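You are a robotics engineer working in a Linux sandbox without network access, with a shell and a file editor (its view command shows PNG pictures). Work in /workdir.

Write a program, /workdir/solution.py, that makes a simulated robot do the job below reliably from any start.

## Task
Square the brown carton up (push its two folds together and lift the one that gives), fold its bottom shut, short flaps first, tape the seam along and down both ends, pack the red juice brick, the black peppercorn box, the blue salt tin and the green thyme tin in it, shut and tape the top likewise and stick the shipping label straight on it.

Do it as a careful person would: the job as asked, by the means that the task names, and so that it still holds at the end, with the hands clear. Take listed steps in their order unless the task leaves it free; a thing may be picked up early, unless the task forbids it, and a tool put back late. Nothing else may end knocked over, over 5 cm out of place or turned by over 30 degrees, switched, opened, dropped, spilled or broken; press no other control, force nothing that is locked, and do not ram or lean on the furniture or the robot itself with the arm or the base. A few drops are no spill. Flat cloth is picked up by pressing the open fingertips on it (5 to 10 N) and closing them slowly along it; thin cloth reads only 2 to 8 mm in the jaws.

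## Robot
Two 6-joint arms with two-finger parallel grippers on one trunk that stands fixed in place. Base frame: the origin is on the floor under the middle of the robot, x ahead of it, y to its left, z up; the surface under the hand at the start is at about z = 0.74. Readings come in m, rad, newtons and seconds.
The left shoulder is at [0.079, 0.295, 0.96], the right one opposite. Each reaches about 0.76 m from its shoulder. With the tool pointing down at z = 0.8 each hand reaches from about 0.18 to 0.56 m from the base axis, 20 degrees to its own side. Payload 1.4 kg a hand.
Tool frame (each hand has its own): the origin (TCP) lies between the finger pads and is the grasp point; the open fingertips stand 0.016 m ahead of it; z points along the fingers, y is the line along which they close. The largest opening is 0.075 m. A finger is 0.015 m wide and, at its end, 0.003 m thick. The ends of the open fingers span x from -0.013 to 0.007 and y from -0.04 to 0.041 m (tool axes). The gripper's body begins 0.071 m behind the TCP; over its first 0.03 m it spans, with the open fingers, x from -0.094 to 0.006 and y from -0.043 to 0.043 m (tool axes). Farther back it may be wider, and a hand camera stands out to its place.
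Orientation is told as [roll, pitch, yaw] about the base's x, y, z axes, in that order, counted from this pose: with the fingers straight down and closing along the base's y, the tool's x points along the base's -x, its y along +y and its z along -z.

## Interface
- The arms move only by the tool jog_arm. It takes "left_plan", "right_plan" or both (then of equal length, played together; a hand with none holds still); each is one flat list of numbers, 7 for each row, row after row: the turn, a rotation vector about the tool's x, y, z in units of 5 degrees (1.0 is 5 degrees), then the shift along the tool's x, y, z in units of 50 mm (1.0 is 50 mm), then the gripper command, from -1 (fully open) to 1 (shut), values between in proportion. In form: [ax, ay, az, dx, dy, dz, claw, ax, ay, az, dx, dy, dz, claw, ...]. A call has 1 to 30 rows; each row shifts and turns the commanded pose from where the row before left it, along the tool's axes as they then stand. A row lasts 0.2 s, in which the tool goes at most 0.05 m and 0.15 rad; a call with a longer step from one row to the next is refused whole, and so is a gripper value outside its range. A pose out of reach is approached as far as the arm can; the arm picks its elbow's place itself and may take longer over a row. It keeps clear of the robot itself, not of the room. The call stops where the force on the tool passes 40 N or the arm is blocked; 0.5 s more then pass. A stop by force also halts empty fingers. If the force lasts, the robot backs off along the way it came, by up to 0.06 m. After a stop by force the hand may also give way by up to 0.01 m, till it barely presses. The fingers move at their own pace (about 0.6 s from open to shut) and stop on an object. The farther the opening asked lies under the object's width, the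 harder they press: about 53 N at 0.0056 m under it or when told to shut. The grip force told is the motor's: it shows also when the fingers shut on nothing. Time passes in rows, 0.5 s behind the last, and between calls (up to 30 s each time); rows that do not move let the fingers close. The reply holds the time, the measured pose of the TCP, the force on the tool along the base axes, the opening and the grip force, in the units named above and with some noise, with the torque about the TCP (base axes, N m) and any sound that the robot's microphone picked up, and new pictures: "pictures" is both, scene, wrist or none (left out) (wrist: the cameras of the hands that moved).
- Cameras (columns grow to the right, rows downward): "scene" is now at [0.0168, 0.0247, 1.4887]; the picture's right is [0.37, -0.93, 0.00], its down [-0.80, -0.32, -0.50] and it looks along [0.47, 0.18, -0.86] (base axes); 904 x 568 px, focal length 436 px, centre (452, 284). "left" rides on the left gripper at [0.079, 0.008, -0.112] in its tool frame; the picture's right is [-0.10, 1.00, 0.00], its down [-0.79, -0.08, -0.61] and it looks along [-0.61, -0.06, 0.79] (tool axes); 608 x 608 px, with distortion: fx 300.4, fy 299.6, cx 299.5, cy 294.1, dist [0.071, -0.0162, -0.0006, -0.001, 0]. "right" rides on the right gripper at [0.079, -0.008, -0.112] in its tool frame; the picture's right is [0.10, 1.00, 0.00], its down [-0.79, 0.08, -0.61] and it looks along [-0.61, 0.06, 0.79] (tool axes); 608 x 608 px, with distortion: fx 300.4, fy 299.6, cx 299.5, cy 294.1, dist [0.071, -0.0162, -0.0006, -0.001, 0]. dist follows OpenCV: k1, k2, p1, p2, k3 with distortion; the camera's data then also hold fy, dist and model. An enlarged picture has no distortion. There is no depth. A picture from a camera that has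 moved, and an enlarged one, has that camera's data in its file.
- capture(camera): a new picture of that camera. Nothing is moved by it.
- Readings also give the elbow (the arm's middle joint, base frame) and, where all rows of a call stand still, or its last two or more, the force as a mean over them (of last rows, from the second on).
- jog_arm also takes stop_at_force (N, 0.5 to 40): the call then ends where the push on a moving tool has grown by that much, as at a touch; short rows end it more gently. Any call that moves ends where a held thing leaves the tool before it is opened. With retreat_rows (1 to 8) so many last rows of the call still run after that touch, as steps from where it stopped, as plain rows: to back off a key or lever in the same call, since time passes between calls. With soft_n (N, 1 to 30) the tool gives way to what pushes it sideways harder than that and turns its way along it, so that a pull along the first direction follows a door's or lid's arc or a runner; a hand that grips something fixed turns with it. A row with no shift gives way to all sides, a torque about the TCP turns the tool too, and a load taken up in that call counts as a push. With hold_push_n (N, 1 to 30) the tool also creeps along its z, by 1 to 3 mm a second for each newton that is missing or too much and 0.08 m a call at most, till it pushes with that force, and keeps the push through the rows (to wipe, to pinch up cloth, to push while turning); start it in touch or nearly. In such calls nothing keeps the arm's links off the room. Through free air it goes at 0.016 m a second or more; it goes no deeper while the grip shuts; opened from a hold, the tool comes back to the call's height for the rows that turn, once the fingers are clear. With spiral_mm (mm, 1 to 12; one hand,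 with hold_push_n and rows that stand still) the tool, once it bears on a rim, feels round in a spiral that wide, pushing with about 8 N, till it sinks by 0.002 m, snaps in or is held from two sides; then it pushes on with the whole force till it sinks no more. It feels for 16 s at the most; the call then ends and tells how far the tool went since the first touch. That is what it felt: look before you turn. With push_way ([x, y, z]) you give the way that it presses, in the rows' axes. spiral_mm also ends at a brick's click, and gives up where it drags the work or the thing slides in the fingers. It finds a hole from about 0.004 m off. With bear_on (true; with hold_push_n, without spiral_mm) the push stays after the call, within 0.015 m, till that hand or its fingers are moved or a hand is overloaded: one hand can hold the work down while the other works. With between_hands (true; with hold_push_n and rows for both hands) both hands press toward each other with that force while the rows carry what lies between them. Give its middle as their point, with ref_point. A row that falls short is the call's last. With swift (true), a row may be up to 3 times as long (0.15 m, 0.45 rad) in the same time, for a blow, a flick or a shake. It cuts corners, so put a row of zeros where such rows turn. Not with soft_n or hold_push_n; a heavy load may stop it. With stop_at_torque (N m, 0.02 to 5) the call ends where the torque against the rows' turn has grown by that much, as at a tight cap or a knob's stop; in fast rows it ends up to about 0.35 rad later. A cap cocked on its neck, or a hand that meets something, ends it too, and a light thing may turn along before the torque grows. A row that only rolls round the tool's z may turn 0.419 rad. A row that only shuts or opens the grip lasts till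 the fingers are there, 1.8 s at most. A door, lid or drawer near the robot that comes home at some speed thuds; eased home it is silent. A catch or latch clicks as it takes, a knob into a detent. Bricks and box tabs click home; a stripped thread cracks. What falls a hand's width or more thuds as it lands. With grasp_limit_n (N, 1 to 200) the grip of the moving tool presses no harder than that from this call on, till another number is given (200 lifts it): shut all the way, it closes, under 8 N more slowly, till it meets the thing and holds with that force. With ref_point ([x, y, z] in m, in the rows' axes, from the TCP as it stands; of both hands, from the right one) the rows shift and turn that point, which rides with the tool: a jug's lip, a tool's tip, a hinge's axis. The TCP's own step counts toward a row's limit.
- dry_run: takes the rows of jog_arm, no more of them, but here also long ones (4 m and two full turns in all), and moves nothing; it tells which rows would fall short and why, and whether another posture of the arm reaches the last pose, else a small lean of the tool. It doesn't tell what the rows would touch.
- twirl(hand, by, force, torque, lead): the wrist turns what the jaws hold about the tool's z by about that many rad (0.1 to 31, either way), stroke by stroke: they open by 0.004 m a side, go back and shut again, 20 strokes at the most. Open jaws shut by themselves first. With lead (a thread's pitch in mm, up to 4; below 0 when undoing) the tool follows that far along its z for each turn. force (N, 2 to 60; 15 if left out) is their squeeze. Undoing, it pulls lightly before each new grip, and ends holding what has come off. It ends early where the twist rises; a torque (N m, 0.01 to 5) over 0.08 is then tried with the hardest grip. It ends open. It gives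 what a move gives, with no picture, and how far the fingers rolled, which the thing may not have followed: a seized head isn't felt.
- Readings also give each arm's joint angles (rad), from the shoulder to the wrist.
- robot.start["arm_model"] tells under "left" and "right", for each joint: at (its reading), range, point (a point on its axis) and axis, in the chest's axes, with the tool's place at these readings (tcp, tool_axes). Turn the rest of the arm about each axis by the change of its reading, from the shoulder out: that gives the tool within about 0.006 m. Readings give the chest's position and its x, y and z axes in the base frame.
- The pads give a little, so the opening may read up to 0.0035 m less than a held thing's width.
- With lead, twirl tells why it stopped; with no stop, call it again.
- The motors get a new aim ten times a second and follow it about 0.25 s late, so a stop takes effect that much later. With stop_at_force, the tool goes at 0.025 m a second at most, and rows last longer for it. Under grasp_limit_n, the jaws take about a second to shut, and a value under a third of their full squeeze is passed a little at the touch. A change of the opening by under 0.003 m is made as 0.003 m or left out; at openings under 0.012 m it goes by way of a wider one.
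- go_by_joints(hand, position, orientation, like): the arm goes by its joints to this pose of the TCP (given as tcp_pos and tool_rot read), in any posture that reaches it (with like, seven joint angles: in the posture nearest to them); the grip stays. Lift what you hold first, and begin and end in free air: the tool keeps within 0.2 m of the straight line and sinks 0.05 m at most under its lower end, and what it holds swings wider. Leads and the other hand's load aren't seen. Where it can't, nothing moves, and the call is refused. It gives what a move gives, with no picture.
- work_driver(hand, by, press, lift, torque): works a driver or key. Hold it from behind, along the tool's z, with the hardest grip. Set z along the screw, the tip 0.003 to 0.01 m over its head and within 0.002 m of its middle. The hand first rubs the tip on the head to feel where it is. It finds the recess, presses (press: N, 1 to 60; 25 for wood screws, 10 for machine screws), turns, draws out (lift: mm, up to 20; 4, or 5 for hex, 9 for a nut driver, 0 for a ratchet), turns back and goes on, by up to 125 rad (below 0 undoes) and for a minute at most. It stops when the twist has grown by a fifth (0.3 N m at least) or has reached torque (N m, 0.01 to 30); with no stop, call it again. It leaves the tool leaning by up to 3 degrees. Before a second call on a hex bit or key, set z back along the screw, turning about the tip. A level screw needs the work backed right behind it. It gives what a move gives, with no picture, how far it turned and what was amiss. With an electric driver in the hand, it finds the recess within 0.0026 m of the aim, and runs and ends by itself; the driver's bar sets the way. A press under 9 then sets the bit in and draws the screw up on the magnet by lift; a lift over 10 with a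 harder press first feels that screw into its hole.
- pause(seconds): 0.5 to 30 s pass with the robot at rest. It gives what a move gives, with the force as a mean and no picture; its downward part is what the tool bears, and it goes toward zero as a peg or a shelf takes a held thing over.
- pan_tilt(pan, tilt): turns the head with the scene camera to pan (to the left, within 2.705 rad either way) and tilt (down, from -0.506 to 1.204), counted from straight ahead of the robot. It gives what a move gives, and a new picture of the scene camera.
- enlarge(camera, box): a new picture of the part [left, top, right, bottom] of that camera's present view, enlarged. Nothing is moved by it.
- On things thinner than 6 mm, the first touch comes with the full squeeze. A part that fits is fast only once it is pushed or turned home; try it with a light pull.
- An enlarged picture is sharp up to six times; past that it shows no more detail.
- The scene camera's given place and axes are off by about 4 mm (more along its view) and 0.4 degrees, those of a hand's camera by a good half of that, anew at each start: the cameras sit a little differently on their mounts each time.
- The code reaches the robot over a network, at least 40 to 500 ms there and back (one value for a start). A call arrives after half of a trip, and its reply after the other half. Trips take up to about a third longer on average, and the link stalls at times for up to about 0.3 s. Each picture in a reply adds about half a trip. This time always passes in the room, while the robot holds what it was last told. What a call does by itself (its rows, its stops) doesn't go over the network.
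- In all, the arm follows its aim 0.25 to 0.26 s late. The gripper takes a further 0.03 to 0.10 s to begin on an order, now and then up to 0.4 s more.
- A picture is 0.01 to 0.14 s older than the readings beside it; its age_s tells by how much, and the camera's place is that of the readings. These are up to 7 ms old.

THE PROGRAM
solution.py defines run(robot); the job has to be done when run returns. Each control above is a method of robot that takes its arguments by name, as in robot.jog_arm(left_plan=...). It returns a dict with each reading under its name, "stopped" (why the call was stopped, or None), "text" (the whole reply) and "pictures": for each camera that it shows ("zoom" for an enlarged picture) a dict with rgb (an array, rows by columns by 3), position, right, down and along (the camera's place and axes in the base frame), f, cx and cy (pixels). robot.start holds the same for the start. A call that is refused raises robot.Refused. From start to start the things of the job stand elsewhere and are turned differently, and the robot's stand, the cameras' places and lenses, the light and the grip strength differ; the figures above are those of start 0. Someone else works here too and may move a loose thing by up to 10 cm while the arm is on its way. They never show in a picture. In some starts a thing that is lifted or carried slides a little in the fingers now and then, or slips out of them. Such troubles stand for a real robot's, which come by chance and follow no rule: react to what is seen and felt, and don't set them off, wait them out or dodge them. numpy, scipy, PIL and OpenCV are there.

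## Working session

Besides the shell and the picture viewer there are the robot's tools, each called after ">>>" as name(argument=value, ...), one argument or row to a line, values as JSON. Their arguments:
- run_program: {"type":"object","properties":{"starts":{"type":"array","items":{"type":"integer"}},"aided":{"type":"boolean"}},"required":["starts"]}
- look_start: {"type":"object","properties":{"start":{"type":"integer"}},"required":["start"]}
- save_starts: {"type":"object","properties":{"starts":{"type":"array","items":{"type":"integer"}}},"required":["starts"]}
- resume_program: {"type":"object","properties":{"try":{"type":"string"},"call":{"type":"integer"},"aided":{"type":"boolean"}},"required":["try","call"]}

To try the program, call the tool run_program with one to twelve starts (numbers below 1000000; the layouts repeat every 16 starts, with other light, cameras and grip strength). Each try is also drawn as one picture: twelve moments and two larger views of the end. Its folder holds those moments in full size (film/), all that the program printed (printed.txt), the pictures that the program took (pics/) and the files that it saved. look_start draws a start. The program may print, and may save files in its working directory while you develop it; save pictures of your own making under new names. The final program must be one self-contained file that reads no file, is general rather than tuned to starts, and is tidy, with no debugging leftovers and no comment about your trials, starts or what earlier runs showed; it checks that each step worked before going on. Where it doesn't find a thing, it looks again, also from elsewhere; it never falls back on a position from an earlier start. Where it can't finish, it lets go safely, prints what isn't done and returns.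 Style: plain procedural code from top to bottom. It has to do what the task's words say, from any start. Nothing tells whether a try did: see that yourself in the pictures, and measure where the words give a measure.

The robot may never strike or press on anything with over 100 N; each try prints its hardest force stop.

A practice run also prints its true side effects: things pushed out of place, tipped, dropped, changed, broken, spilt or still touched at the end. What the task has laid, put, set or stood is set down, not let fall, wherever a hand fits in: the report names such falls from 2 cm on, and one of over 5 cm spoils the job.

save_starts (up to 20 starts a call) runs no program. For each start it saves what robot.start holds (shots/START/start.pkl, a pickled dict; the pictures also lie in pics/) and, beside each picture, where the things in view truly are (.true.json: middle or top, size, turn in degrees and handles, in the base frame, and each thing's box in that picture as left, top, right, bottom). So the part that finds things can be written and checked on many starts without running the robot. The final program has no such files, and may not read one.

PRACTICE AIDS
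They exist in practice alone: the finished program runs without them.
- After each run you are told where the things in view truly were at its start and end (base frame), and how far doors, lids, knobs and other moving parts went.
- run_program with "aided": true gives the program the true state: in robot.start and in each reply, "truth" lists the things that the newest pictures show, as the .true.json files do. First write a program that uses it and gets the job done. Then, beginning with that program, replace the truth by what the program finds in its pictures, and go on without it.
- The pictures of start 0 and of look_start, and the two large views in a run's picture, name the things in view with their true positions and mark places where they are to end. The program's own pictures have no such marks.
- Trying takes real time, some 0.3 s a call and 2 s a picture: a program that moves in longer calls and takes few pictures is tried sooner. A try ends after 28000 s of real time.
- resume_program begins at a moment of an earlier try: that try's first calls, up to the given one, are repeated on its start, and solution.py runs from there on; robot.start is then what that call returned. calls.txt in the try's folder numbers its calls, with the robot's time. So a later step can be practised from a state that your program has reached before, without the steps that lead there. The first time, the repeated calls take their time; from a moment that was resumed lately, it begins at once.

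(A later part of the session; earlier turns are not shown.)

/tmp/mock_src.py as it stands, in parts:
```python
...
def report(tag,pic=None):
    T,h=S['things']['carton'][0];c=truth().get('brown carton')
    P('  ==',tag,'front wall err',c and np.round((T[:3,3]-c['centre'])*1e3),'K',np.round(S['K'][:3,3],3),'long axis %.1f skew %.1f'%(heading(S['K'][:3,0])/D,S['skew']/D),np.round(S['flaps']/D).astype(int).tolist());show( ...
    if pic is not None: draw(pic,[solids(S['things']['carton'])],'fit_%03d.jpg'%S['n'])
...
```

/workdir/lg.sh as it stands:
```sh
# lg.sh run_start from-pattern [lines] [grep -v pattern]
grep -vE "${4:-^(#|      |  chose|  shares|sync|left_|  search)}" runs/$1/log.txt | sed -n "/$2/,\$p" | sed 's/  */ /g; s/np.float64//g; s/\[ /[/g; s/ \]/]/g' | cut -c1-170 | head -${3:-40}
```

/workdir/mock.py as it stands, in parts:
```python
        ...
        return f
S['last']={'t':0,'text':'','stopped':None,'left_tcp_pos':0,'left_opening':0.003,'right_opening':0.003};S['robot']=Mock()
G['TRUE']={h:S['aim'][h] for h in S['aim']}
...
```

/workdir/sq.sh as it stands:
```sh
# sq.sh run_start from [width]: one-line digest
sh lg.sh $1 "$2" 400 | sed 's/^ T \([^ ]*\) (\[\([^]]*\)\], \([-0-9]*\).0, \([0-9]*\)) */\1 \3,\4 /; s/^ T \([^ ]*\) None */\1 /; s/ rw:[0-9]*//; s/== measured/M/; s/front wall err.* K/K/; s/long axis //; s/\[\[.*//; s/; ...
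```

>>> run_program(
  starts=[16,17,20,21,22,30],
  aided=true,
)

```text
start 16: the program ran to its end; ended at 494 s after 311 calls; force stops 0; side effects: none; picture: runs/091_start16/film.png
truly, at the start (base frame, m): brown carton middle [0.449, -0.025, 0.742], turned -124.0 degrees; red juice brick middle [0.367, 0.168, 0.758], turned -97.0 degrees; brown carton inside top [0.41, 0.001, 0.818], turned -124.0 degrees; black peppercorn box middle [0.488, 0.368, 0.755], turned 29.0 degrees; blue salt tin middle [0.378, 0.344, 0.76], turned 135.0 degrees; green thyme tin middle [0.45, 0.18, 0.759], turned -50.0 degrees; shipping label middle [0.592, 0.208, 0.815], turned -95.0 degrees; brown carton back bottom flap middle [0.289, -0.098, 0.751], turned to 0.0 degrees (shut 90.0, open 0.0); brown carton right bottom flap middle [0.276, -0.125, 0.744], turned to -0.0 degrees (shut 90.0, open 0.0); brown carton front bottom flap middle [0.373, 0.026, 0.742], turned to 0.0 degrees (shut 90.0, open 0.0); brown carton left bottom flap middle [0.394, 0.049, 0.748], turned to 0.0 degrees (shut 90.0, open 0.0); brown carton back wall middle [0.365, -0.149, 0.751], turned to 178.0 degrees (shut 90.0, open 0.0); brown carton left wall middle [0.466, 0.0, 0.748], turned to 2.0 degrees (shut 90.0, open 0.0); brown carton back top flap middle [0.441, -0.2, 0.751], turned to 0.0 degrees (shut 90.0, open 0.0); brown carton front top flap middle [0.525, -0.076, 0.742], turned to 0.0 degrees (shut 90.0, open 0.0); brown carton left top flap middle [0.538, -0.049, 0.748], turned to 0.0 degrees (shut 90.0, open 0.0)
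truly, at the end (base frame, m): brown carton middle [0.324, -0.142, 0.869], turned -40.0 degrees; red juice brick middle [0.367, 0.168, 0.758], turned -97.0 degrees; brown carton inside top [0.373, -0.084, 0.916], turned -40.0 degrees; black peppercorn box middle [0.488, 0.368, 0.755], turned 29.0 degrees; blue salt tin middle [0.378, 0.344, 0.76], turned 135.0 degrees; green thyme tin middle [0.45, 0.18, 0.759], turned -50.0 degrees; shipping label middle [0.592, 0.208, 0.815], turned -95.0 degrees; brown carton front bottom flap middle [0.323, -0.143, 0.96], turned to -1.5 degrees (shut 90.0, open 0.0); brown carton right bottom flap middle [0.44, -0.138, 0.946], turned to 43.4 degrees (shut 90.0, open 0.0); brown carton right wall middle [0.459, -0.156, 0.869], turned to 86.0 degrees (shut 90.0, open 0.0); brown carton left bottom flap middle [0.316, -0.037, 0.945], turned to 46.1 degrees (shut 90.0, open 0.0); purple shallot pot middle [0.3, -0.57, 0.76], turned 90.0 degrees; brown carton back bottom flap middle [0.449, -0.011, 0.949], turned to -46.3 degrees (shut 90.0, open 0.0); brown carton front top flap middle [0.324, -0.142, 0.778], turned to 1.3 degrees (shut 90.0, open 0.0); blue thyme pot middle [0.375, -0.57, 0.76], turned 90.0 degrees
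truly, parts that move: brown carton back bottom flap turns from 90 (shut) to 0 (open) degrees: 0 at the start, -87.9 to 0.5 on the way, -46.3 at the end; brown carton right bottom flap turns from 90 (shut) to 0 (open) degrees: -0 at the start, -0.1 to 82.9 on the way, 43.4 at the end; brown carton front bottom flap turns from 90 (shut) to 0 (open) degrees: 0 at the start, -5.6 to 0 on the way, -1.5 at the end; brown carton left bottom flap turns from 90 (shut) to 0 (open) degrees: 0 at the start, -5.1 to 91.9 on the way, 46.1 at the end; brown carton back wall turns from 90 (shut) to 0 (open) degrees: 178 at the start, 45 to 178 on the way, 94 at the end; brown carton left wall turns from 90 (shut) to 0 (open) degrees: 2 at the start, 2 to 135 on the way, 86 at the end; brown carton back top flap turns from 90 (shut) to 0 (open) degrees: 0 at the start, -0.6 to 0.8 on the way, -0.6 at the end; brown carton front top flap turns from 90 (shut) to 0 (open) degrees: 0 at the start, 0 to 2.8 on the way, 1.3 at the end
Stopped, as a flap is stuck. Not done: folding the bottom, taping the bottom, turning the carton over, packing, folding the top, taping the top, sticking the label on, putting the gun back.

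start 17: the program ran to its end; ended at 840 s after 567 calls; force stops 0; side effects: none; picture: runs/091_start17/film.png
truly, at the start (base frame, m): brown carton middle [0.413, 0.04, 0.742], turned -105.0 degrees; red juice brick middle [0.348, 0.387, 0.758], turned 56.0 degrees; brown carton inside top [0.368, 0.053, 0.818], turned -105.0 degrees; black peppercorn box middle [0.453, 0.229, 0.755], turned -18.0 degrees; blue salt tin middle [0.536, 0.399, 0.76], turned -25.0 degrees; green thyme tin middle [0.343, 0.261, 0.759], turned 39.0 degrees; shipping label middle [0.557, 0.246, 0.815], turned -96.0 degrees; brown carton back bottom flap middle [0.286, -0.081, 0.751], turned to 0.0 degrees (shut 90.0, open 0.0); brown carton front bottom flap middle [0.325, 0.064, 0.742], turned to 0.0 degrees (shut 90.0, open 0.0); brown carton left bottom flap middle [0.337, 0.092, 0.748], turned to 0.0 degrees (shut 90.0, open 0.0); brown carton back wall middle [0.375, -0.104, 0.751], turned to 178.0 degrees (shut 90.0, open 0.0); brown carton left wall middle [0.421, 0.07, 0.748], turned to 2.0 degrees (shut 90.0, open 0.0); brown carton back top flap middle [0.463, -0.128, 0.751], turned to 0.0 degrees (shut 90.0, open 0.0); brown carton front top flap middle [0.502, 0.017, 0.742], turned to 0.0 degrees (shut 90.0, open 0.0); brown carton left top flap middle [0.506, 0.047, 0.748], turned to 0.0 degrees (shut 90.0, open 0.0); label feeder middle [0.583, 0.244, 0.777], turned -96.0 degrees
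truly, at the end (base frame, m): brown carton middle [0.442, 0.034, 0.795], turned -18.0 degrees; red juice brick middle [0.381, 0.006, 0.765], turned -25.0 degrees; brown carton inside top [0.418, -0.039, 0.748], turned -18.0 degrees; black peppercorn box middle [0.453, 0.229, 0.755], turned -18.0 degrees; blue salt tin middle [0.536, 0.399, 0.76], turned -25.0 degrees; green thyme tin middle [0.343, 0.261, 0.759], turned 39.0 degrees; shipping label middle [0.557, 0.246, 0.815], turned -96.0 degrees; brown carton back top flap middle [0.395, -0.111, 0.886], turned to 0.8 degrees (shut 90.0, open 0.0); red tape gun middle [0.256, -0.434, 0.769], turned 27.0 degrees; purple shallot pot middle [0.3, -0.52, 0.76], turned 90.0 degrees; blue thyme pot middle [0.375, -0.52, 0.76], turned 90.0 degrees
truly, parts that move: brown carton back bottom flap turns from 90 (shut) to 0 (open) degrees: 0 at the start, -88.1 to 90.3 on the way, 90.1 at the end; brown carton front bottom flap turns from 90 (shut) to 0 (open) degrees: 0 at the start, -5 to 90.3 on the way, 90.1 at the end; brown carton left bottom flap turns from 90 (shut) to 0 (open) degrees: 0 at the start, -0.2 to 101.8 on the way, 89.8 at the end; brown carton back wall turns from 90 (shut) to 0 (open) degrees: 178 at the start, 45 to 178 on the way, 90.1 at the end; brown carton left wall turns from 90 (shut) to 0 (open) degrees: 2 at the start, 2 to 135 on the way, 89.9 at the end; brown carton back top flap turns from 90 (shut) to 0 (open) degrees: 0 at the start, -2 to 8 on the way, 0.8 at the end; brown carton front top flap turns from 90 (shut) to 0 (open) degrees: 0 at the start, -87.7 to 6.3 on the way, -43.6 at the end; brown carton left top flap turns from 90 (shut) to 0 (open) degrees: 0 at the start, -107.1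 to 0 on the way, -53.9 at the end
Stopped, as the hand does not get down on the black peppercorn box. Not done: packing, folding the top, taping the top, sticking the label on, putting the gun back.

start 20: the program ran to its end; ended at 443 s after 328 calls; force stops 0; side effects: none; picture: runs/091_start20/film.png
truly, at the start (base frame, m): brown carton middle [0.459, 0.059, 0.742], turned -111.0 degrees; red juice brick middle [0.337, 0.388, 0.758], turned 155.0 degrees; brown carton inside top [0.415, 0.075, 0.818], turned -111.0 degrees; black peppercorn box middle [0.408, 0.307, 0.755], turned 179.0 degrees; blue salt tin middle [0.515, 0.23, 0.76], turned -92.0 degrees; green thyme tin middle [0.543, 0.374, 0.759], turned 81.0 degrees; shipping label middle [0.619, 0.225, 0.815], turned -108.0 degrees; brown carton back bottom flap middle [0.32, -0.049, 0.751], turned to 0.0 degrees (shut 90.0, open 0.0); brown carton back wall middle [0.406, -0.081, 0.751], turned to 178.0 degrees (shut 90.0, open 0.0); brown carton front bottom flap middle [0.374, 0.091, 0.742], turned to 0.0 degrees (shut 90.0, open 0.0); brown carton left bottom flap middle [0.389, 0.118, 0.748], turned to 0.0 degrees (shut 90.0, open 0.0); brown carton left wall middle [0.47, 0.087, 0.748], turned to 2.0 degrees (shut 90.0, open 0.0); brown carton back top flap middle [0.491, -0.114, 0.751], turned to 0.0 degrees (shut 90.0, open 0.0); brown carton front top flap middle [0.545, 0.026, 0.742], turned to 0.0 degrees (shut 90.0, open 0.0); brown carton left top flap middle [0.552, 0.055, 0.748], turned to 0.0 degrees (shut 90.0, open 0.0); red tape gun middle [0.481, -0.293, 0.769], turned 13.0 degrees
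truly, at the end (base frame, m): brown carton middle [0.313, -0.188, 0.869], turned -43.0 degrees; red juice brick middle [0.337, 0.388, 0.758], turned 155.0 degrees; brown carton inside top [0.366, -0.132, 0.916], turned -43.0 degrees; black peppercorn box middle [0.408, 0.307, 0.755], turned 179.0 degrees; blue salt tin middle [0.515, 0.23, 0.76], turned -92.0 degrees; green thyme tin middle [0.543, 0.374, 0.759], turned 81.0 degrees; shipping label middle [0.619, 0.225, 0.815], turned -108.0 degrees; brown carton front bottom flap middle [0.313, -0.189, 0.96], turned to -1.3 degrees (shut 90.0, open 0.0); brown carton right bottom flap middle [0.423, -0.184, 0.94], turned to 56.1 degrees (shut 90.0, open 0.0); brown carton right wall middle [0.445, -0.206, 0.869], turned to 88.4 degrees (shut 90.0, open 0.0); brown carton left bottom flap middle [0.309, -0.079, 0.945], turned to 46.3 degrees (shut 90.0, open 0.0); brown carton back bottom flap middle [0.42, -0.08, 0.96], turned to 2.4 degrees (shut 90.0, open 0.0); red tape gun middle [0.305, -0.422, 0.769], turned 14.0 degrees; brown carton front top flap middle [0.314, -0.187, 0.778], turned to 1.6 degrees (shut 90.0, open 0.0); brown carton left wall middle [0.289, -0.06, 0.869], turned to 88.4 degrees (shut 90.0, open 0.0); purple shallot pot middle [0.35, -0.52, 0.76], turned 90.0 degrees
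truly, parts that move: brown carton back bottom flap turns from 90 (shut) to 0 (open) degrees: 0 at the start, -88.8 to 30.2 on the way, 2.4 at the end; brown carton back wall turns from 90 (shut) to 0 (open) degrees: 178 at the start, 45 to 178 on the way, 91.6 at the end; brown carton front bottom flap turns from 90 (shut) to 0 (open) degrees: 0 at the start, -9.1 to 0.7 on the way, -1.3 at the end; brown carton left bottom flap turns from 90 (shut) to 0 (open) degrees: 0 at the start, -2.6 to 80.1 on the way, 46.3 at the end; brown carton left wall turns from 90 (shut) to 0 (open) degrees: 2 at the start, 2 to 135 on the way, 88.4 at the end; brown carton back top flap turns from 90 (shut) to 0 (open) degrees: 0 at the start, -4.6 to 3.9 on the way, -1.4 at the end; brown carton front top flap turns from 90 (shut) to 0 (open) degrees: 0 at the start, -0.7 to 5.3 on the way, 1.6 at the end; brown carton left top flap turns from 90 (shut) to 0 (open) degrees: 0 at the start, -0.2 to 0 on the way, -0.2 at the end
Stopped, as the check after it failed. Not done: folding the bottom, taping the bottom, turning the carton over, packing, folding the top, taping the top, sticking the label on, putting the gun back.

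start 21: the program ran to its end; ended at 544 s after 350 calls; force stops 0; side effects: none; picture: runs/091_start21/film.png
truly, at the start (base frame, m): brown carton middle [0.355, 0.0, 0.742], turned -90.0 degrees; red juice brick middle [0.269, 0.156, 0.758], turned -179.0 degrees; brown carton inside top [0.308, 0.0, 0.818], turned -90.0 degrees; black peppercorn box middle [0.411, 0.278, 0.755], turned 103.0 degrees; blue salt tin middle [0.408, 0.142, 0.76], turned 12.0 degrees; green thyme tin middle [0.258, 0.366, 0.759], turned -17.0 degrees; shipping label middle [0.5, 0.2, 0.815], turned -90.0 degrees; brown carton front bottom flap middle [0.264, 0.0, 0.742], turned to 0.0 degrees (shut 90.0, open 0.0); brown carton left bottom flap middle [0.268, 0.03, 0.748], turned to 0.0 degrees (shut 90.0, open 0.0); brown carton back bottom flap middle [0.264, -0.15, 0.751], turned to 0.0 degrees (shut 90.0, open 0.0); brown carton left wall middle [0.355, 0.03, 0.748], turned to 2.0 degrees (shut 90.0, open 0.0); brown carton back wall middle [0.355, -0.15, 0.751], turned to 178.0 degrees (shut 90.0, open 0.0); brown carton left top flap middle [0.442, 0.03, 0.748], turned to 0.0 degrees (shut 90.0, open 0.0); brown carton front top flap middle [0.446, 0.0, 0.742], turned to 0.0 degrees (shut 90.0, open 0.0); brown carton back top flap middle [0.446, -0.15, 0.751], turned to 0.0 degrees (shut 90.0, open 0.0); label feeder middle [0.526, 0.2, 0.777], turned -90.0 degrees
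truly, at the end (base frame, m): brown carton middle [0.328, -0.192, 0.869], turned -21.0 degrees; red juice brick middle [0.269, 0.156, 0.758], turned -179.0 degrees; brown carton inside top [0.355, -0.12, 0.916], turned -21.0 degrees; black peppercorn box middle [0.411, 0.278, 0.755], turned 103.0 degrees; blue salt tin middle [0.408, 0.142, 0.76], turned 12.0 degrees; green thyme tin middle [0.258, 0.366, 0.759], turned -17.0 degrees; shipping label middle [0.5, 0.2, 0.815], turned -90.0 degrees; brown carton front bottom flap middle [0.327, -0.193, 0.96], turned to -1.5 degrees (shut 90.0, open 0.0); brown carton right bottom flap middle [0.427, -0.146, 0.937], turned to 60.7 degrees (shut 90.0, open 0.0); brown carton left bottom flap middle [0.286, -0.095, 0.941], turned to 53.4 degrees (shut 90.0, open 0.0); brown carton back bottom flap middle [0.387, -0.051, 0.96], turned to 1.7 degrees (shut 90.0, open 0.0); brown carton right wall middle [0.457, -0.159, 0.869], turned to 87.9 degrees (shut 90.0, open 0.0); brown carton left wall middle [0.258, -0.083, 0.869], turned to 87.9 degrees (shut 90.0, open 0.0); brown carton front top flap middle [0.328, -0.191, 0.778], turned to 2.0 degrees (shut 90.0, open 0.0); blue thyme pot middle [0.325, -0.57, 0.76], turned 90.0 degrees; brown carton back wall middle [0.387, -0.05, 0.869], turned to 92.1 degrees (shut 90.0, open 0.0)
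truly, parts that move: brown carton front bottom flap turns from 90 (shut) to 0 (open) degrees: 0 at the start, -4.9 to 0 on the way, -1.5 at the end; brown carton left bottom flap turns from 90 (shut) to 0 (open) degrees: 0 at the start, 0 to 91.4 on the way, 53.4 at the end; brown carton back bottom flap turns from 90 (shut) to 0 (open) degrees: 0 at the start, -87.4 to 40.8 on the way, 1.7 at the end; brown carton left wall turns from 90 (shut) to 0 (open) degrees: 2 at the start, 2 to 135 on the way, 87.9 at the end; brown carton back wall turns from 90 (shut) to 0 (open) degrees: 178 at the start, 45 to 178 on the way, 92.1 at the end; brown carton left top flap turns from 90 (shut) to 0 (open) degrees: 0 at the start, -1 to 0 on the way, -1 at the end; brown carton front top flap turns from 90 (shut) to 0 (open) degrees: 0 at the start, -1 to 15 on the way, 2 at the end; brown carton back top flap turns from 90 (shut) to 0 (open) degrees: 0 at the start, -7.2 to 1.9 on the way, -1.5 at the end
Stopped, as the check after it failed. Not done: folding the bottom, taping the bottom, turning the carton over, packing, folding the top, taping the top, sticking the label on, putting the gun back.

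start 22: the program ran to its end; ended at 640 s after 441 calls; force stops 0; side effects: none; picture: runs/091_start22/film.png
truly, at the start (base frame, m): red juice brick middle [0.398, 0.269, 0.758], turned 2.0 degrees; brown carton inside top [0.458, 0.1, 0.818], turned -90.0 degrees; black peppercorn box middle [0.41, 0.37, 0.755], turned 0.0 degrees; blue salt tin middle [0.594, 0.443, 0.76], turned -133.0 degrees; green thyme tin middle [0.488, 0.39, 0.759], turned -179.0 degrees; shipping label middle [0.65, 0.3, 0.815], turned -90.0 degrees; brown carton back bottom flap middle [0.414, -0.05, 0.751], turned to 0.0 degrees (shut 90.0, open 0.0); brown carton right bottom flap middle [0.418, -0.08, 0.744], turned to -0.0 degrees (shut 90.0, open 0.0); brown carton front bottom flap middle [0.414, 0.1, 0.742], turned to 0.0 degrees (shut 90.0, open 0.0); brown carton left bottom flap middle [0.418, 0.13, 0.748], turned to 0.0 degrees (shut 90.0, open 0.0); brown carton back wall middle [0.505, -0.05, 0.751], turned to 178.0 degrees (shut 90.0, open 0.0); brown carton left wall middle [0.505, 0.13, 0.748], turned to 2.0 degrees (shut 90.0, open 0.0); brown carton back top flap middle [0.596, -0.05, 0.751], turned to 0.0 degrees (shut 90.0, open 0.0); brown carton front top flap middle [0.596, 0.1, 0.742], turned to 0.0 degrees (shut 90.0, open 0.0); brown carton left top flap middle [0.592, 0.13, 0.748], turned to 0.0 degrees (shut 90.0, open 0.0); red tape gun middle [0.554, -0.281, 0.769], turned 10.0 degrees
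truly, at the end (base frame, m): brown carton middle [0.421, -0.17, 0.869], turned -27.0 degrees; red juice brick middle [0.398, 0.269, 0.758], turned 2.0 degrees; brown carton inside top [0.456, -0.102, 0.916], turned -27.0 degrees; black peppercorn box middle [0.41, 0.37, 0.755], turned 0.0 degrees; blue salt tin middle [0.594, 0.443, 0.76], turned -133.0 degrees; green thyme tin middle [0.488, 0.39, 0.759], turned -179.0 degrees; shipping label middle [0.65, 0.3, 0.815], turned -90.0 degrees; brown carton front bottom flap middle [0.433, -0.146, 0.949], turned to 44.7 degrees (shut 90.0, open 0.0); red tape gun middle [0.344, -0.378, 0.769], turned 28.0 degrees; brown carton left bottom flap middle [0.395, -0.071, 0.92], turned to 86.7 degrees (shut 90.0, open 0.0); brown carton right bottom flap middle [0.517, -0.133, 0.92], turned to 87.1 degrees (shut 90.0, open 0.0); purple shallot pot middle [0.4, -0.47, 0.76], turned 90.0 degrees; brown carton back bottom flap middle [0.478, -0.06, 0.947], turned to 50.2 degrees (shut 90.0, open 0.0); brown carton left wall middle [0.361, -0.053, 0.869], turned to 89.7 degrees (shut 90.0, open 0.0); blue thyme pot middle [0.475, -0.47, 0.76], turned 90.0 degrees; green chives pot middle [0.4, -0.545, 0.76], turned 90.0 degrees
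truly, parts that move: brown carton back bottom flap turns from 90 (shut) to 0 (open) degrees: 0 at the start, -87.4 to 90.3 on the way, 50.2 at the end; brown carton right bottom flap turns from 90 (shut) to 0 (open) degrees: -0 at the start, -0 to 101.6 on the way, 87.1 at the end; brown carton front bottom flap turns from 90 (shut) to 0 (open) degrees: 0 at the start, -3.9 to 89.5 on the way, 44.7 at the end; brown carton left bottom flap turns from 90 (shut) to 0 (open) degrees: 0 at the start, -0.9 to 103.7 on the way, 86.7 at the end; brown carton back wall turns from 90 (shut) to 0 (open) degrees: 178 at the start, 45 to 178 on the way, 90.3 at the end; brown carton left wall turns from 90 (shut) to 0 (open) degrees: 2 at the start, 2 to 135 on the way, 89.7 at the end; brown carton back top flap turns from 90 (shut) to 0 (open) degrees: 0 at the start, -3.5 to 3.8 on the way, 0.8 at the end; brown carton front top flap turns from 90 (shut) to 0 (open) degrees: 0 at the start, -0.3 to 7.3 on the way, 0.4 at the end
Stopped, as the hands cannot reach that. Not done: taping the bottom, turning the carton over, packing, folding the top, taping the top, sticking the label on, putting the gun back.

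start 30: the program ran to its end; ended at 1192 s after 678 calls; force stops 0; side effects: none; picture: runs/091_start30/film.png
truly, at the start (base frame, m): brown carton middle [0.507, 0.003, 0.742], turned -91.0 degrees; red juice brick middle [0.378, 0.316, 0.758], turned 0.0 degrees; brown carton inside top [0.46, 0.004, 0.818], turned -91.0 degrees; black peppercorn box middle [0.57, 0.316, 0.755], turned -2.0 degrees; blue salt tin middle [0.445, 0.172, 0.76], turned -84.0 degrees; green thyme tin middle [0.563, 0.22, 0.759], turned -60.0 degrees; shipping label middle [0.651, 0.18, 0.815], turned -87.0 degrees; brown carton front bottom flap middle [0.416, 0.005, 0.742], turned to 0.0 degrees (shut 90.0, open 0.0); brown carton back bottom flap middle [0.414, -0.145, 0.751], turned to 0.0 degrees (shut 90.0, open 0.0); brown carton left bottom flap middle [0.42, 0.035, 0.748], turned to 0.0 degrees (shut 90.0, open 0.0); brown carton right bottom flap middle [0.418, -0.176, 0.744], turned to -0.0 degrees (shut 90.0, open 0.0); brown carton left wall middle [0.508, 0.034, 0.748], turned to 2.0 degrees (shut 90.0, open 0.0); brown carton back wall middle [0.506, -0.146, 0.751], turned to 178.0 degrees (shut 90.0, open 0.0); brown carton left top flap middle [0.595, 0.033, 0.748], turned to 0.0 degrees (shut 90.0, open 0.0); label feeder middle [0.677, 0.182, 0.777], turned -87.0 degrees; brown carton front top flap middle [0.599, 0.002, 0.742], turned to 0.0 degrees (shut 90.0, open 0.0)
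truly, at the end (base frame, m): brown carton middle [0.387, -0.107, 0.795], turned 157.0 degrees; red juice brick middle [0.387, 0.01, 0.765], turned -32.0 degrees; brown carton inside top [0.417, -0.036, 0.748], turned 157.0 degrees; black peppercorn box middle [0.363, -0.053, 0.762], turned -24.0 degrees; blue salt tin middle [0.468, -0.019, 0.767], turned -94.0 degrees; green thyme tin middle [0.437, -0.09, 0.766], turned -67.0 degrees; shipping label middle [0.651, 0.18, 0.815], turned -87.0 degrees; brown carton front top flap middle [0.388, -0.106, 0.886], turned to 1.1 degrees (shut 90.0, open 0.0); red tape gun middle [0.365, -0.485, 0.769], turned 20.0 degrees; purple shallot pot middle [0.4, -0.57, 0.76], turned 90.0 degrees; brown carton left top flap middle [0.515, -0.078, 0.882], turned to 1.1 degrees (shut 90.0, open 0.0)
truly, parts that move: brown carton front bottom flap turns from 90 (shut) to 0 (open) degrees: 0 at the start, -4.8 to 90.3 on the way, 90 at the end; brown carton back bottom flap turns from 90 (shut) to 0 (open) degrees: 0 at the start, -87.4 to 90.3 on the way, 90 at the end; brown carton left bottom flap turns from 90 (shut) to 0 (open) degrees: 0 at the start, -0.6 to 95 on the way, 89.7 at the end; brown carton right bottom flap turns from 90 (shut) to 0 (open) degrees: -0 at the start, -0.1 to 97.4 on the way, 89.7 at the end; brown carton left wall turns from 90 (shut) to 0 (open) degrees: 2 at the start, 2 to 135 on the way, 89.6 at the end; brown carton back wall turns from 90 (shut) to 0 (open) degrees: 178 at the start, 45 to 178 on the way, 90.4 at the end; brown carton left top flap turns from 90 (shut) to 0 (open) degrees: 0 at the start, -6 to 5.1 on the way, 1.1 at the end; brown carton front top flap turns from 90 (shut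) to 0 (open) degrees: 0 at the start, -0.3 to 4.4 on the way, 1.1 at the end
Stopped, as the flap is not in the hand. Not done: folding the top, taping the top, sticking the label on, putting the gun back.
```

```bash
cd /workdir; sed -i "s/S\['last'\]={'t':0,/S['last']={'left_joint angles':[],'right_joint angles':[],'t':0,/" mock.py; for s in 16 20 21; do echo "== $s"; sh lg.sh 091_start$s 'BEGIN folding' 400 '^(#|      |  shares|sync|left_|  search|   ft)' | sed 's/^ T \([^ ]*\) (\[\([^]]*\)\], \([-0-9]*\).0, \([0-9]*\)) */\1 \2 \3,\4 /; s/ [rl]w:[0-9]*//g; s/== measured/M/; s/front wall err.* K/K/; s/long axis //; s/; the commanded.*//; s/bf:/:/g' | grep -v "^turn\|^ T " | tr '\n' '|' | cut -c1-2600; echo; done
```

```text
== 16
BEGIN folding the bottom 218 357|STEP <lambda> 218 357| chose left [-60, -0.04, -90, -15] -1.0519 {'reach': ((-0.52), 5, [-0.5, 1.1, 0.9, 2.1, -1.1, -1.6]), 'carton': ((-0.04), 8)}| chose right [30, 0.02, -90, -15] 0.012 {}|press 0.365, -0.12, 0.869 -19,90 b:-46 f:-2 l:51|press 0.365, -0.12, 0.869 -19,90 b:-46 f:-3 l:55|press 0.365, -0.124, 0.869 -20,90 b:-46 l:92| M 0.85 K [0.405 -0.056 0.869] 159.1 skew 86.2 [[0, 45, -48, 2], [2, -2, -1, 1]]|STEP <lambda> 235 382| chose left [60, 0.04, 90, -15] -1.0668 {'reach': ((-0.67), 0, [-0.4, 1.3, 0.2, 1.7, -1.0, -1.5]), 'carton': ((-0.032), 6)}| chose right [-30, 0, 90, 0] 0.0076 {'carton': ((0.008), 5)}|press 0.367, -0.126, 0.869 -20,90 b:-46 l:46 r:54|press 0.368, -0.125, 0.869 -20,90 b:-46 l:46 r:73|press 0.368, -0.125, 0.869 -21,90 b:-46 l:46 r:83| M 0.72 K [0.394 -0.049 0.869] 159.4 skew 84.7 [[-1, 45, -47, 49], [1, -2, -1, 1]]|MARK creased0 252|STEP lock_short_flaps 252 409| chose right [(0, 0), (-20.0), (0.025), 90] 0.008 {}| chose left [(45, 45), 0, (0.022), -90] 0.008 {}| chose left [(65,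 65), 15, 0, -90] 0.0026 {'arm': ((0.003), 8)}|fold 0.36, -0.119, 0.869 -21,90 b:-46 l:46 r:51|fold 0.36, -0.125, 0.869 -23,90 b:-46 f:-4 l:56 r:62|fold 0.363, -0.129, 0.869 -23,90 b:-46 f:-6 l:68 r:71|fold 0.364, -0.131, 0.869 -23,90 b:-46 f:-5 ftf:3 l:73 r:74|TROUBLE a flap is stuck|TROUBLE the robot refuses: it found no way there; nothing moved| chose left [1, 0] 0.0019 {'carton': ((0.002), 0)}| chose right [0.3, 0.5] 0.0044 {'carton': ((0.004), 0)}| M 0.73 K [0.387 -0.058 0.869] 155.0 skew 84.6 [[-2, 46, -46, 49], [2, -2, -1, 1]]|STEP lock_short_flaps 270 436| chose right [(0, 0), (-20.0), (0.025), 90] 0.008 {}| chose left [(55, 55), 0, (0.022), -90] -0.0029 {'arm': ((-0.003), 2)}| chose left [(65, 65), 30, 0.02, -90] 0.0056 {'arm': ((0.006), 8)}|fold 0.349, -0.127, 0.869 -26,90 b:-46 l:46 r:53|fold 0.351, -0.136, 0.869 -29,90 b:-46 f:-4 l:52 r:64|fold 0.354, -0.139, 0.869 -29,90 b:-46 f:-5 l:60 r:69|TROUBLE a flap is stuck| chose left [1, 0] 0.005 {}| chose right [1, 0] 0.005 {}| M 0.78 K [0.385 -0.073 0.869] 147.4 skew 84.7 [[-2, 47, -47, 50], [1, -1, -1, 1]]|STEP lock_short_flaps 287 462| chose right [(0, 0), (-20.0), (0.025), 90] 0.008 {}| chose left [(55, 55), 0, (0.022), -90] -0.0027 {'arm': ((-0.003), 2)}| chose left [(65, 65), 30, 0.02, -90] 0.0058 {'arm': ((0.006), 8)}|fold 0.339, -0.138, 0.869 -34,90 b:-46 l:47 r:54|fold 0.339, -0.145, 0.869 -37,90 b:-46 f:-4 l:52 r:62|fold 0.341, -0.148, 0.869 -37,90 b:-46 f:-5 l:63 r:68|fold 0.342, -0.15, 0.869 -37,90 b:-46 f:-5 l:70 r:71|TROUBLE a flap is stuck| chose l

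== 20
BEGIN folding the bottom 223 302|STEP <lambda> 223 302| chose left [-60, -0.04, -90, -15] -1.0526 {'reach': ((-0.53), 5, [-0.6, 1.2, 0.8, 2.1, -1.0, -1.5]), 'carton': ((-0.04), 8)}| chose right [30, 0.04, -90, 0] 0.0087 {'carton': ((0.009), 5)}|press 0.373, -0.126, 0.869 -24,90 b:-46 f:-4 l:46|press 0.377, -0.128, 0.869 -24,90 b:-46 f:-3 l:52|press 0.382, -0.127, 0.869 -24,90 b:-46 btf:4 l:68| M 0.87 K [0.429 -0.068 0.869] 155.4 skew 84.0 [[-1, 37, -46, 1], [0, -1, 0, 1]]|STEP <lambda> 240 326| chose left [60, 0.04, 90, -15] -1.1015 {'reach': ((-1.02), 0, [-0.5, 1.3, 0.2, 1.7, -1.0, -1.3]), 'carton': ((-0.03), 6)}| chose right [-30, 0, 90, 0] 0.0062 {'carton': ((0.006), 5)}|press 0.388, -0.133, 0.869 -24,90 b:-46 l:35 r:57|press 0.388, -0.132, 0.869 -24,90 b:-46 l:35 r:75|press 0.389, -0.131, 0.869 -24,90 b:-46 btf:2 l:35 r:80| M 0.74 K [0.42 -0.059 0.869] 156.2 skew 83.1 [[-2, 37, -46, 48], [0, -1, 1, 1]]|MARK creased0 257|STEP lock_short_flaps 257 350| chose right [(0, 0), (-20.0), (0.025), 90] 0.008 {}| chose left [(55, 55), 0, (0.012), -90] 0.008 {}| chose left [(65, 65), 15, 0, -90] -0.0006 {'arm': ((-0.001), 8)}|fold 0.381, -0.125, 0.869 -24,90 b:-46 l:36 r:51|fold 0.388, -0.135, 0.869 -25,90 b:-46 f:-6 l:43 r:64|fold 0.391, -0.139, 0.869 -25,90 b:-46 f:-8 l:52 r:72|fold 0.391, -0.14, 0.869 -25,90 b:-46 f:-9 l:56 r:73|TROUBLE a flap is stuck|TROUBLE the robot refuses: it found no way there; nothing moved| chose left [1, 0] -0.0024 {'carton': ((-0.002), 0)}| chose right [1, 0] 0.005 {}| M 0.75 K [0.416 -0.072 0.869] 152.1 skew 83.1 [[-2, 38, -46, 48], [1, -1, 0, 1]]|STEP lock_short_flaps 275 374| chose right [(0, 0), (-20.0), (0.025), 90] 0.008 {}| chose left [(55, 55), 0, (0.022), -90] -0.005 {'arm': ((-0.005), 2)}| chose left [(65, 65), 30, 0.02, -90] 0.003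 {'arm': ((0.003), 8)}|fold 0.37, -0.133, 0.869 -29,90 b:-46 f:-2 l:36 r:50|fold 0.375, -0.142, 0.869 -30,90 b:-46 f:-7 l:46 r:63|fold 0.379, -0.146, 0.869 -30,90 b:-46 f:-8 l:57 r:72|fold 0.38, -0.147, 0.869 -30,90 b:-46 f:-8 l:60 r:74|TROUBLE a flap is stuck|TROUBLE the robot refuses: it found no way there; nothing moved| chose left [1, 0] -0.0029 {'carton': ((-0.003), 0)}| chose right [1, 0] 0.0047 {'carton': ((0.005), 0)}| M 0.80 K [0.409 -0.081 0.869] 146.4 skew 83.1 [[-2, 38, -47, 48], [1, 0, 0, 1]]|STEP lock_short_flaps 293 398| chose right [(0, 0), (-20.0), (0.025), 90] 0.008 {}| chose left [(55, 55), 0, (0.022), -90] -0.005 {'arm': ((-0.005), 2)}| chose left [(65, 65), 30, 0.02, -90] 0.003 {'arm': ((0.003), 8)}|fold 0.359, -0.139, 0.869 -34,90 b:-46 l:36 r:49|fold 0.361, -0.147, 0.869 -

== 21
BEGIN folding the bottom 219 348|STEP <lambda> 219 348| chose left [-60, -0.04, -90, -15] -1.0546 {'reach': ((-0.55), 5, [-0.5, 1.1, 1.0, 2.1, -1.0, -1.5]), 'carton': ((-0.041), 4)}| chose right [30, 0.02, -90, -15] 0.012 {}|press 0.362, -0.083, 0.869 -21,90 b:-46 f:-2 l:51|press 0.362, -0.083, 0.869 -21,90 b:-46 f:-3 l:54|press 0.363, -0.086, 0.869 -23,90 b:-46 l:91| M 0.79 K [0.404 -0.02 0.869] 157.4 skew 85.5 [[-1, 42, -46, 2], [1, -10, 0, 1]]| watch blue salt tin 0 [0.004 -0.001 0.]| at blue 0.65 [0.406 0.142 0.76] -41 err [-2 0 0] 0|STEP <lambda> 237 373| chose left [60, 0.04, 90, -15] -1.0721 {'reach': ((-0.72), 0, [-0.4, 1.3, 0.3, 1.8, -1.0, -1.3]), 'carton': ((-0.032), 6)}| chose right [-30, 0, 90, 0] 0.0066 {'carton': ((0.007), 5)}|press 0.365, -0.089, 0.869 -23,90 b:-46 l:42 r:55|press 0.365, -0.088, 0.869 -23,90 b:-46 l:42 r:76|press 0.366, -0.087, 0.869 -23,90 b:-46 l:42 r:84| M 0.70 K [0.392 -0.011 0.869] 158.0 skew 84.2 [[-2, 42, -46, 48], [0, -8, 0, 1]]|MARK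 creased0 254|STEP lock_short_flaps 254 401| chose right [(0, 0), (-20.0), (0.025), 90] 0.008 {}| chose left [(55, 55), 0, (0.012), -90] 0.008 {}| chose left [(65, 65), 15, 0, -90] 0.0016 {'reach': ((0.07), 0, [-0.1, 0.8, 0.9, 1.5, -1.1, 0.2]), 'arm': ((0.002), 8)}|fold 0.358, -0.082, 0.869 -22,90 b:-46 l:43 r:53|fold 0.365, -0.088, 0.869 -22,90 b:-46 f:-4 l:56 r:64|fold 0.367, -0.092, 0.869 -23,90 b:-46 f:-5 l:64 r:70|fold 0.369, -0.095, 0.869 -23,90 b:-46 f:-5 ftf:2 l:72 r:75|fold 0.369, -0.095, 0.869 -23,90 b:-46 f:-2 l:80 r:82|fold 0.369, -0.094, 0.869 -23,90 b:-46 l:86 r:87|held 0.361, -0.087, 0.869 -23,90 b:-46 l:90 r:95|fold 0.361, -0.087, 0.869 -23,90 b:-46 l:91 r:97|fold 0.361, -0.087, 0.869 -23,90 b:-31 l:91 r:98|fold 0.361, -0.087, 0.869 -23,90 b:-7 l:91 r:98|fold 0.36, -0.086, 0.869 -23,90 b:12 l:90 r:98|fold 0.36, -0.086, 0.869 -23,90 b:28 l:90 r:98|fold 0.36, -0.087, 0.869 -23,90 b:30 l:90 r:98|fold 0.357, -0.092, 0.869 -23,90 b:31 ftf:4 l:88 r:98|fold 0.355, -0.096, 0.868 -23,90 b:32 ftf:8 l:86 r:97|TROUBLE a flap is stuck|TROUBLE the robot refuses: it found no way there; nothing moved| chose left [1, 0.5] 0.0018 {'carton': ((0.002), 0), 'arm': ((0.003), 0)}| chose right [1, 0] 0.005 {}| M 0.54 K [0.382 -0.027 0.869] 153.8 skew 87.4 [[-2, 42, -34, 48], [2, -8, 0, 1]]| watch blue salt tin 0 [0.005 -0.001 0.]| at blue 0.54 [0.407 0.142 0.76] -32 err [-1 0 0] 0| at blue 0.85 [0.407 0.144 0.76] -81 err [-1 2 0] 0|STEP lock_short_flaps 292 462| chose right [(0, 0), (-20.0), (0.025), 90] 0.008 {}| chose left [(55, 55), 0, (0.022), -90] 0.0046 {'arm': ((0.005), 2)}| chose left [
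```

```bash
cd /workdir; for s in 16 17 20 21 22 30; do echo "== $s"; sed -n '/BEGIN squaring/,/MARK creased0/p' runs/091_start$s/log.txt | grep -A1 "== measured\|T lead 13" | grep -o "measured ....\|skew [0-9.]*\|lw:[0-9]*\|lead 13[0-9] [0-9]" | tr '\n' ' '; echo; done; grep -B2 -A2 "T press" runs/091_start20/log.txt | head -16 | cut -c1-200
```

```text
== 16
measured 0.90 skew 1.7 measured 0.96 skew 1.8 lead 135 0 lw:135 lead 135 2 lw:135 measured 0.90 skew 86.4 measured 0.86 skew 83.4 measured 0.85 skew 86.2 measured 0.72 skew 84.7 
== 17
measured 0.93 skew 1.9 measured 0.96 skew 2.0 lead 135 0 lw:135 measured 0.92 skew 82.6 measured 0.89 skew 80.5 lw:81 measured 0.87 skew 85.7 lw:86 measured 0.69 skew 84.7 lw:86 
== 20
measured 0.88 skew 1.7 measured 0.92 skew 1.9 lead 135 0 lw:135 measured 0.96 skew 81.4 lw:81 measured 0.90 skew 78.8 measured 0.87 skew 84.0 lw:84 measured 0.74 skew 83.1 
== 21
measured 0.98 skew 2.0 measured 0.96 skew 2.0 lead 135 0 lw:135 measured 0.90 skew 84.5 measured 0.84 skew 81.6 measured 0.79 skew 85.5 measured 0.70 skew 84.2 
== 22
measured 0.97 skew 2.4 measured 0.98 skew 2.4 lead 135 0 lw:135 measured 0.93 skew 84.4 measured 0.82 skew 81.9 measured 0.88 skew 82.2 measured 0.89 skew 87.2 measured 0.86 skew 86.4 
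== 30
measured 0.96 skew 2.3 measured 0.97 skew 2.1 lead 135 0 lw:135 measured 0.90 skew 85.7 measured 0.88 skew 82.9 measured 0.85 skew 85.1 measured 0.73 skew 83.4 
       l [ 0.215  0.375 -0.265] [ 2.2 -0.7 -2.6] r [ 0.055  0.032 -0.081] [-0.1  0.7  5.2]
#233 t=316.1 r p=[ 0.3739 -0.0065  0.9393] F=[ 2.1 -1.1 -7.1] o=0.0352
   T press ([0.373, -0.126, 0.869], -24.0, 90) bbf:-46 fbf:-4 lbf:46 lw:83 rw:83
       l [ 0.215  0.375 -0.265] [ 2.2 -0.7 -2.6] r [ 0.048  0.028 -0.071] [-2.4 -0.4  7.1]
#234 t=317.7 r p=[ 0.3742 -0.006   0.937 ] F=[ 3.3 -0.7 -8.8] o=0.0352
   T press ([0.377, -0.128, 0.869], -24.0, 90) bbf:-46 fbf:-3 lbf:52 lw:85 rw:85
       l [ 0.215  0.375 -0.265] [ 2.2 -0.7 -2.6] r [ 0.048  0.028 -0.069] [-3.3  0.4  8.8]
#235 t=319.2 r p=[ 0.3813 -0.0045  0.9338] F=[ 4.2 -0.3 -9.9] o=0.0360
   T press ([0.382, -0.127, 0.869], -24.0, 90) bbf:-46 btf:4 lbf:68 lw:87 rw:87
       l [ 0.215  0.375 -0.265] [ 2.2 -0.7 -2.5] r [ 0.042  0.032 -0.065] [-4.1  1.   9.9]
#236 t=321.6 r p=[ 0.382  -0.0074  0.9387] F=[ 0.4  0.4 -1.3] o=0.0348
--
       l [ 0.28   0.36  -0.266] [ 1.8 -0.8 -2. ] r [-0.064  0.005 -0.078] [ 1.8 -1.   4.9]
#250 t=340.5 r p=[ 0.4744 -0.085   0.9344] F=[-1.5  1.3 -5.2] o=0.0352
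   T press ([0.388, -0.133, 0.869], -24.0, 90) bbf:-46 lbf:35 lw:84 rbf:57 rw:84
       l [ 0.28   0.36  -0.266] [ 1.8 -0.8 -2. ] r [-0.049  0.004 -0.066] [1.9 0.5 5.2]
```

```bash
cd /workdir; cat > dg.sh <<'EOF'
# dg.sh run_start from [width] [to]: compact digest with choices
sh lg.sh $1 "$2" 900 '^(#|      |  shares|sync|left_|  search|   ft|  roller)' | sed "/${4:-^ZZZ}/q" | sed 's/^ T \([^ ]*\) (\[\([^]]*\)\], \([-0-9]*\).0, \([0-9]*\)) */\1 \2 \3,\4 /; s/^ T \([^ ]*\) None */\1 /; s/ rw:[0-9]*//g; s/== measured/M/; s/front wall err.* K/K/; s/long axis //; s/; the commanded.*//; s/bf:/:/g; s/, /,/g; s/(\([-0-9.]*\))/\1/g; s/\([ ,[(-]\)0\./\1./g' | grep -v "^turn\|^ T \|^(\|^${SKIP:-ZZZ}" | tr '\n' '|' | cut -c1-${3:-2000}; echo
EOF
sh dg.sh 091_start22 'MARK locked0' 2300; echo; SKIP=fold sh dg.sh 091_start17 'BEGIN packing' 2500; echo; sh dg.sh 091_start30 'MARK filled' 1500
```

```text
MARK locked0 316|STEP break_crease 316 472| chose left [-45,.07,90] .0097 {'carton': (.01,5)}| chose right [-60,.04,-90] .0005 {'reach': (.01,5,[1.0,.7,1.6,1.5,-1.1,-1.7]),'carton': (.003,1)}| M .80 K [.462 -.091 .869] 150.1 skew 90.0 [[20,83,45,86],[2,0,1,0]]|STEP shut_long_flaps 331 493| chose left [(25,10),24,-.04,-90] .0018 {'reach': (.02,5,[-.6,.9,.4,1.4,-.1,-.2])}| chose right [(45,45),0,0,90] .008 {}|fold .422,-.165,.869 -29,90 b:48 f:19 l:87 lw:90 r:87|fold .42,-.171,.869 -27,90 b:57 f:19 l:88 lw:90 r:88|fold .42,-.171,.869 -27,90 b:74 f:19 l:89 lw:90 r:89|fold .42,-.171,.869 -27,90 b:85 f:19 l:89 lw:90 r:89|fold .42,-.171,.869 -27,90 b:88 f:24 l:90 lw:90 r:90|fold .42,-.17,.869 -27,90 b:89 f:35 l:90 lw:90 r:90|fold .42,-.17,.869 -27,90 b:90 f:44 l:90 lw:90 r:90|fold .42,-.17,.869 -27,90 b:90 f:56 l:90 lw:90 r:90|fold .42,-.17,.869 -27,90 b:90 f:66 l:90 lw:90 r:90|fold .42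,-.17,.869 -27,90 b:90 f:79 l:90 lw:90 r:90|fold .42,-.17,.869 -27,90 b:90 f:90 l:90 lw:90 r:90| M .85 K [.456 -.102 .869] 152.9 skew 89.9 [[45,83,49,86],[1,0,1,0]]|MARK s5 350|BEGIN taping the bottom 350 521|STEP run_tape 350 521| at gun .85 [.556 -.279 .769] 11 err [2 2 0] .8| chose right [] -1.0815 {'reach': (-.81,1,[-.1,.6,2.0,.2,.1,2.9])}| chose right [] .0131 {'reach': (.13,0,[-.8,.0,2.4,.6,.3,1.9])}| gun spot [.354 -.378] 27 .87 ready .9|STEP carry_gun 351 521| at gun .78 [.556 -.277 .769] 11 err [2 4 0] .8| gun lifted off (array([-2.,-2.,-1.]),-1,2) F [-4.5 -.1 4.4] o .0218| at gun .88 [.353 -.377 .769] 27 err [2 3 0] .5| at gun .80 [.354 -.377 .769] 28 err [3 3 0] .6| gun lifted off (array([-4.,-1.,.]),0,1) F [-2.3 -.8 1.5] o .0218| chose right [] .012 {}| chose left [.08,0,20,180,180] -1.0112 {'reach': (-.11,0,[-.8,1.0,.2,1.6,.1,-.4])}| chose left [.02,0,20,210,0] -1.0085 {'reach': (-.08,0,[-.9,.9,.6,1.5,.3,2.1]),'arm': (-.046,0)}|TROUBLE the hands cannot reach that| M .95 K [.456 -.102 .869] 153.1 skew 89.7 [[45,83,50,86],[1,0,1,0]]|STEP run_tape 391 577| at gun .89 [.35 -.376 .769] 28 err [1 2 0] 1.3| chose right [] .015 {}| at gun .80 [.352 -.376 .769] 28 err [3 2 0] 1.3| gun lifted off (array([-5.,-.,1.]),0,1) F [-3.3 -1.2 2.2] o .0218| chose right [] .012 {}| chose left [.08,0,20,180,180] -1.0112 {'reach': (-.11,0,[-.8,1.0,.2,1.6,.1,-.4])}| chose left [.02,0,20,210,0] -


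BEGIN packing 447 688|STEP <lambda> 447 688| chose right [1,120,.09,1] .012 {}| chose left [(-20,-20),-15,0,90] .008 {}| M .72 K [.42 -.038 .801] 162.2 skew 90.0 [[90,88,76,88],[-39,1,9,4]]|STEP <lambda> 470 717| chose right [1,120,.06,1] .012 {}| chose left [(0,-20),0,-.02,-90] .008 {}| M .79 K [.415 -.037 .801] 162.2 skew 89.7 [[90,88,77,88],[-39,-53,9,4]]|MARK spread 493|STEP <lambda> 493 752| at red .82 [.348 .388 .758] -125 err [0 1 0] -1.1| chose left [180] .0022 {'table': (.002,0)}| chose left [12.0,6,-10,.006] -.0 {'carton': (-.0,4)}| chose left [180] .0022 {'table': (.002,0)}| at red .77 [.35 .394 .758] -123 err [2 7 0] .5| item {'name': 'red juice brick','centre': [.381,.006,.765],'size': [.085,.048,.036],'yaw': -25.0,'tilt': 0,'foot_top_z': [.747,.783]} [.385 .004 .78| M .79 K [.415 -.037 .801] 162.2 skew 89.6 [[90,88,77,88],[-39,-53,9,4]]|STEP <lambda> 515 784| at black .98 [.452 .229 .755] 163 err [-1 0 0] .8| chose left [180] .001 {'label': (.001,1)}| chose left [-17.0,12,0,.006] .0026 {'carton': (.003,4),'packed': (.003,4)}| chose left [180] .001 {'label': (.001,1)}| at black .81 [.455 .231 .755] 161 err [2 2 0] -1.1|TROUBLE the hand does not get down on the black peppercorn box|l| chose left [1,0] .005 {}| M .80 K [.415 -.037 .801] 162.2 skew 89.6 [[90,88,77,87],[-39,-53,9,4]]|STEP <lambda> 531 801| at black .98 [.452 .23 .755] 163 err [-1 1 0] .8| chose left [180] .0011 {'label': (.001,1)}| chose left [-17.0,12,0,.006] .0027 {'carton': (.003,4),'packed': (.003,4)}| chose left [180] .0011 {'label': (.001,1)}| at black .81 [.455 .231 .755] 161 err [2 2 0] -.7|TROUBLE the hand does not get down on the black peppercorn box| chose left [1,0] .005 {}| M .79 K [.415 -.037 .801] 162.2 skew 89.6 [[90,88,78,87],[-39,-53,10,4]]|STEP <lambda> 547 819| at black .98 [.452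 .229 .755] 163 err [-1 0 0] .8| chose left [180] .0011 {'label': (.001,1)}| chose left [-17.0,12,0,.006] .0027 {'carton': (.003,4),'packed': (.003,4)}| chose left [180] .0011 {'label': (.001,1)}| at black .83 [.455 .231 .755] 161 err [2 2 0] -.7|TROUBLE the hand does not get down on the black peppercorn box|l| chose left [1,0] .005 {}| M .79 K [.415 -.037 .801] 162.2 skew 89.6 [[90,88,78,87],[-39,-53,10,4]]|TROUBLE the hand does not get down on the black peppercorn box|FAILED packing the hand does not get down on the black peppercorn box|


MARK filled 562|STEP <lambda> 562 999| chose right [1,120,.059999999999999984,1] .012 {}| chose left [(55,40),0,0,90] .008 {}|fold .402,-.113,.795 157,90 btf:-46 l:90 ltf:5 lw:90 r:90 rtf:-52|fold .402,-.113,.795 157,90 btf:-46 l:90 ltf:5 lw:90 r:90 rtf:-52|fold .392,-.11,.795 157,90 btf:-46 f:90 l:90 ltf:3 lw:90 rtf:-52|fold .392,-.11,.795 157,90 btf:-46 f:90 l:90 ltf:3 lw:90 rtf:-52|fold .392,-.11,.795 157,90 btf:-46 l:90 ltf:3 lw:90 r:90 rtf:-52|fold .392,-.11,.795 157,90 btf:-46 l:90 ltf:3 lw:90 r:90 rtf:-52|fold .392,-.11,.795 157,90 btf:-46 l:90 ltf:3 lw:90 r:90 rtf:-52|fold .392,-.11,.795 157,90 btf:-46 l:90 ltf:3 lw:90 r:90 rtf:-52|fold .392,-.11,.795 157,90 btf:-46 l:90 ltf:3 lw:90 r:90 rtf:-52| M .72 K [.419 -.037 .8] -22.3 skew 89.5 [[89,90,86,87],[6,4,-42,-51]]|STEP <lambda> 585 1040| chose right [1,120,.06,1] .012 {}| chose left [(55,40),0,0,90] .008 {}|fold .395,-.111,.795 157,90 btf:-46 l:90 ltf:5 lw:90 r:90 rtf:-46|fold .395,-.111,.795 157,90 btf:-46 f:90 l:90 ltf:5 lw:90 rtf:-41|fold .391,-.11,.795 158,90 btf:-46 f:90 l:90 ltf:4 lw:90 rtf:-42|TROUBLE a flap is stuck|| chose left [1,0] .005 {}| chose right [.3,1] .004 {'carton': (.004,0)}| M .68 K [.416 -.036 .8] -22.2 skew 90.7 [[89,90,86,87],[6,3,-42,-46]]|STEP <lambda>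 607 1075| chose right [1,120,.06,1] .012 {}| chose left [(55,40),0,0,90] .008 {}|fold .388,-.107,.795 157,90 btf:-46 l:90 ltf:3 lw:90 r:90 rtf:-41|fold .388,-.107,.795 157,90 btf:-46 l:90 ltf:3 lw:90 r:90 rtf:-26|fold .388,-.107,.795 157,90 b
```

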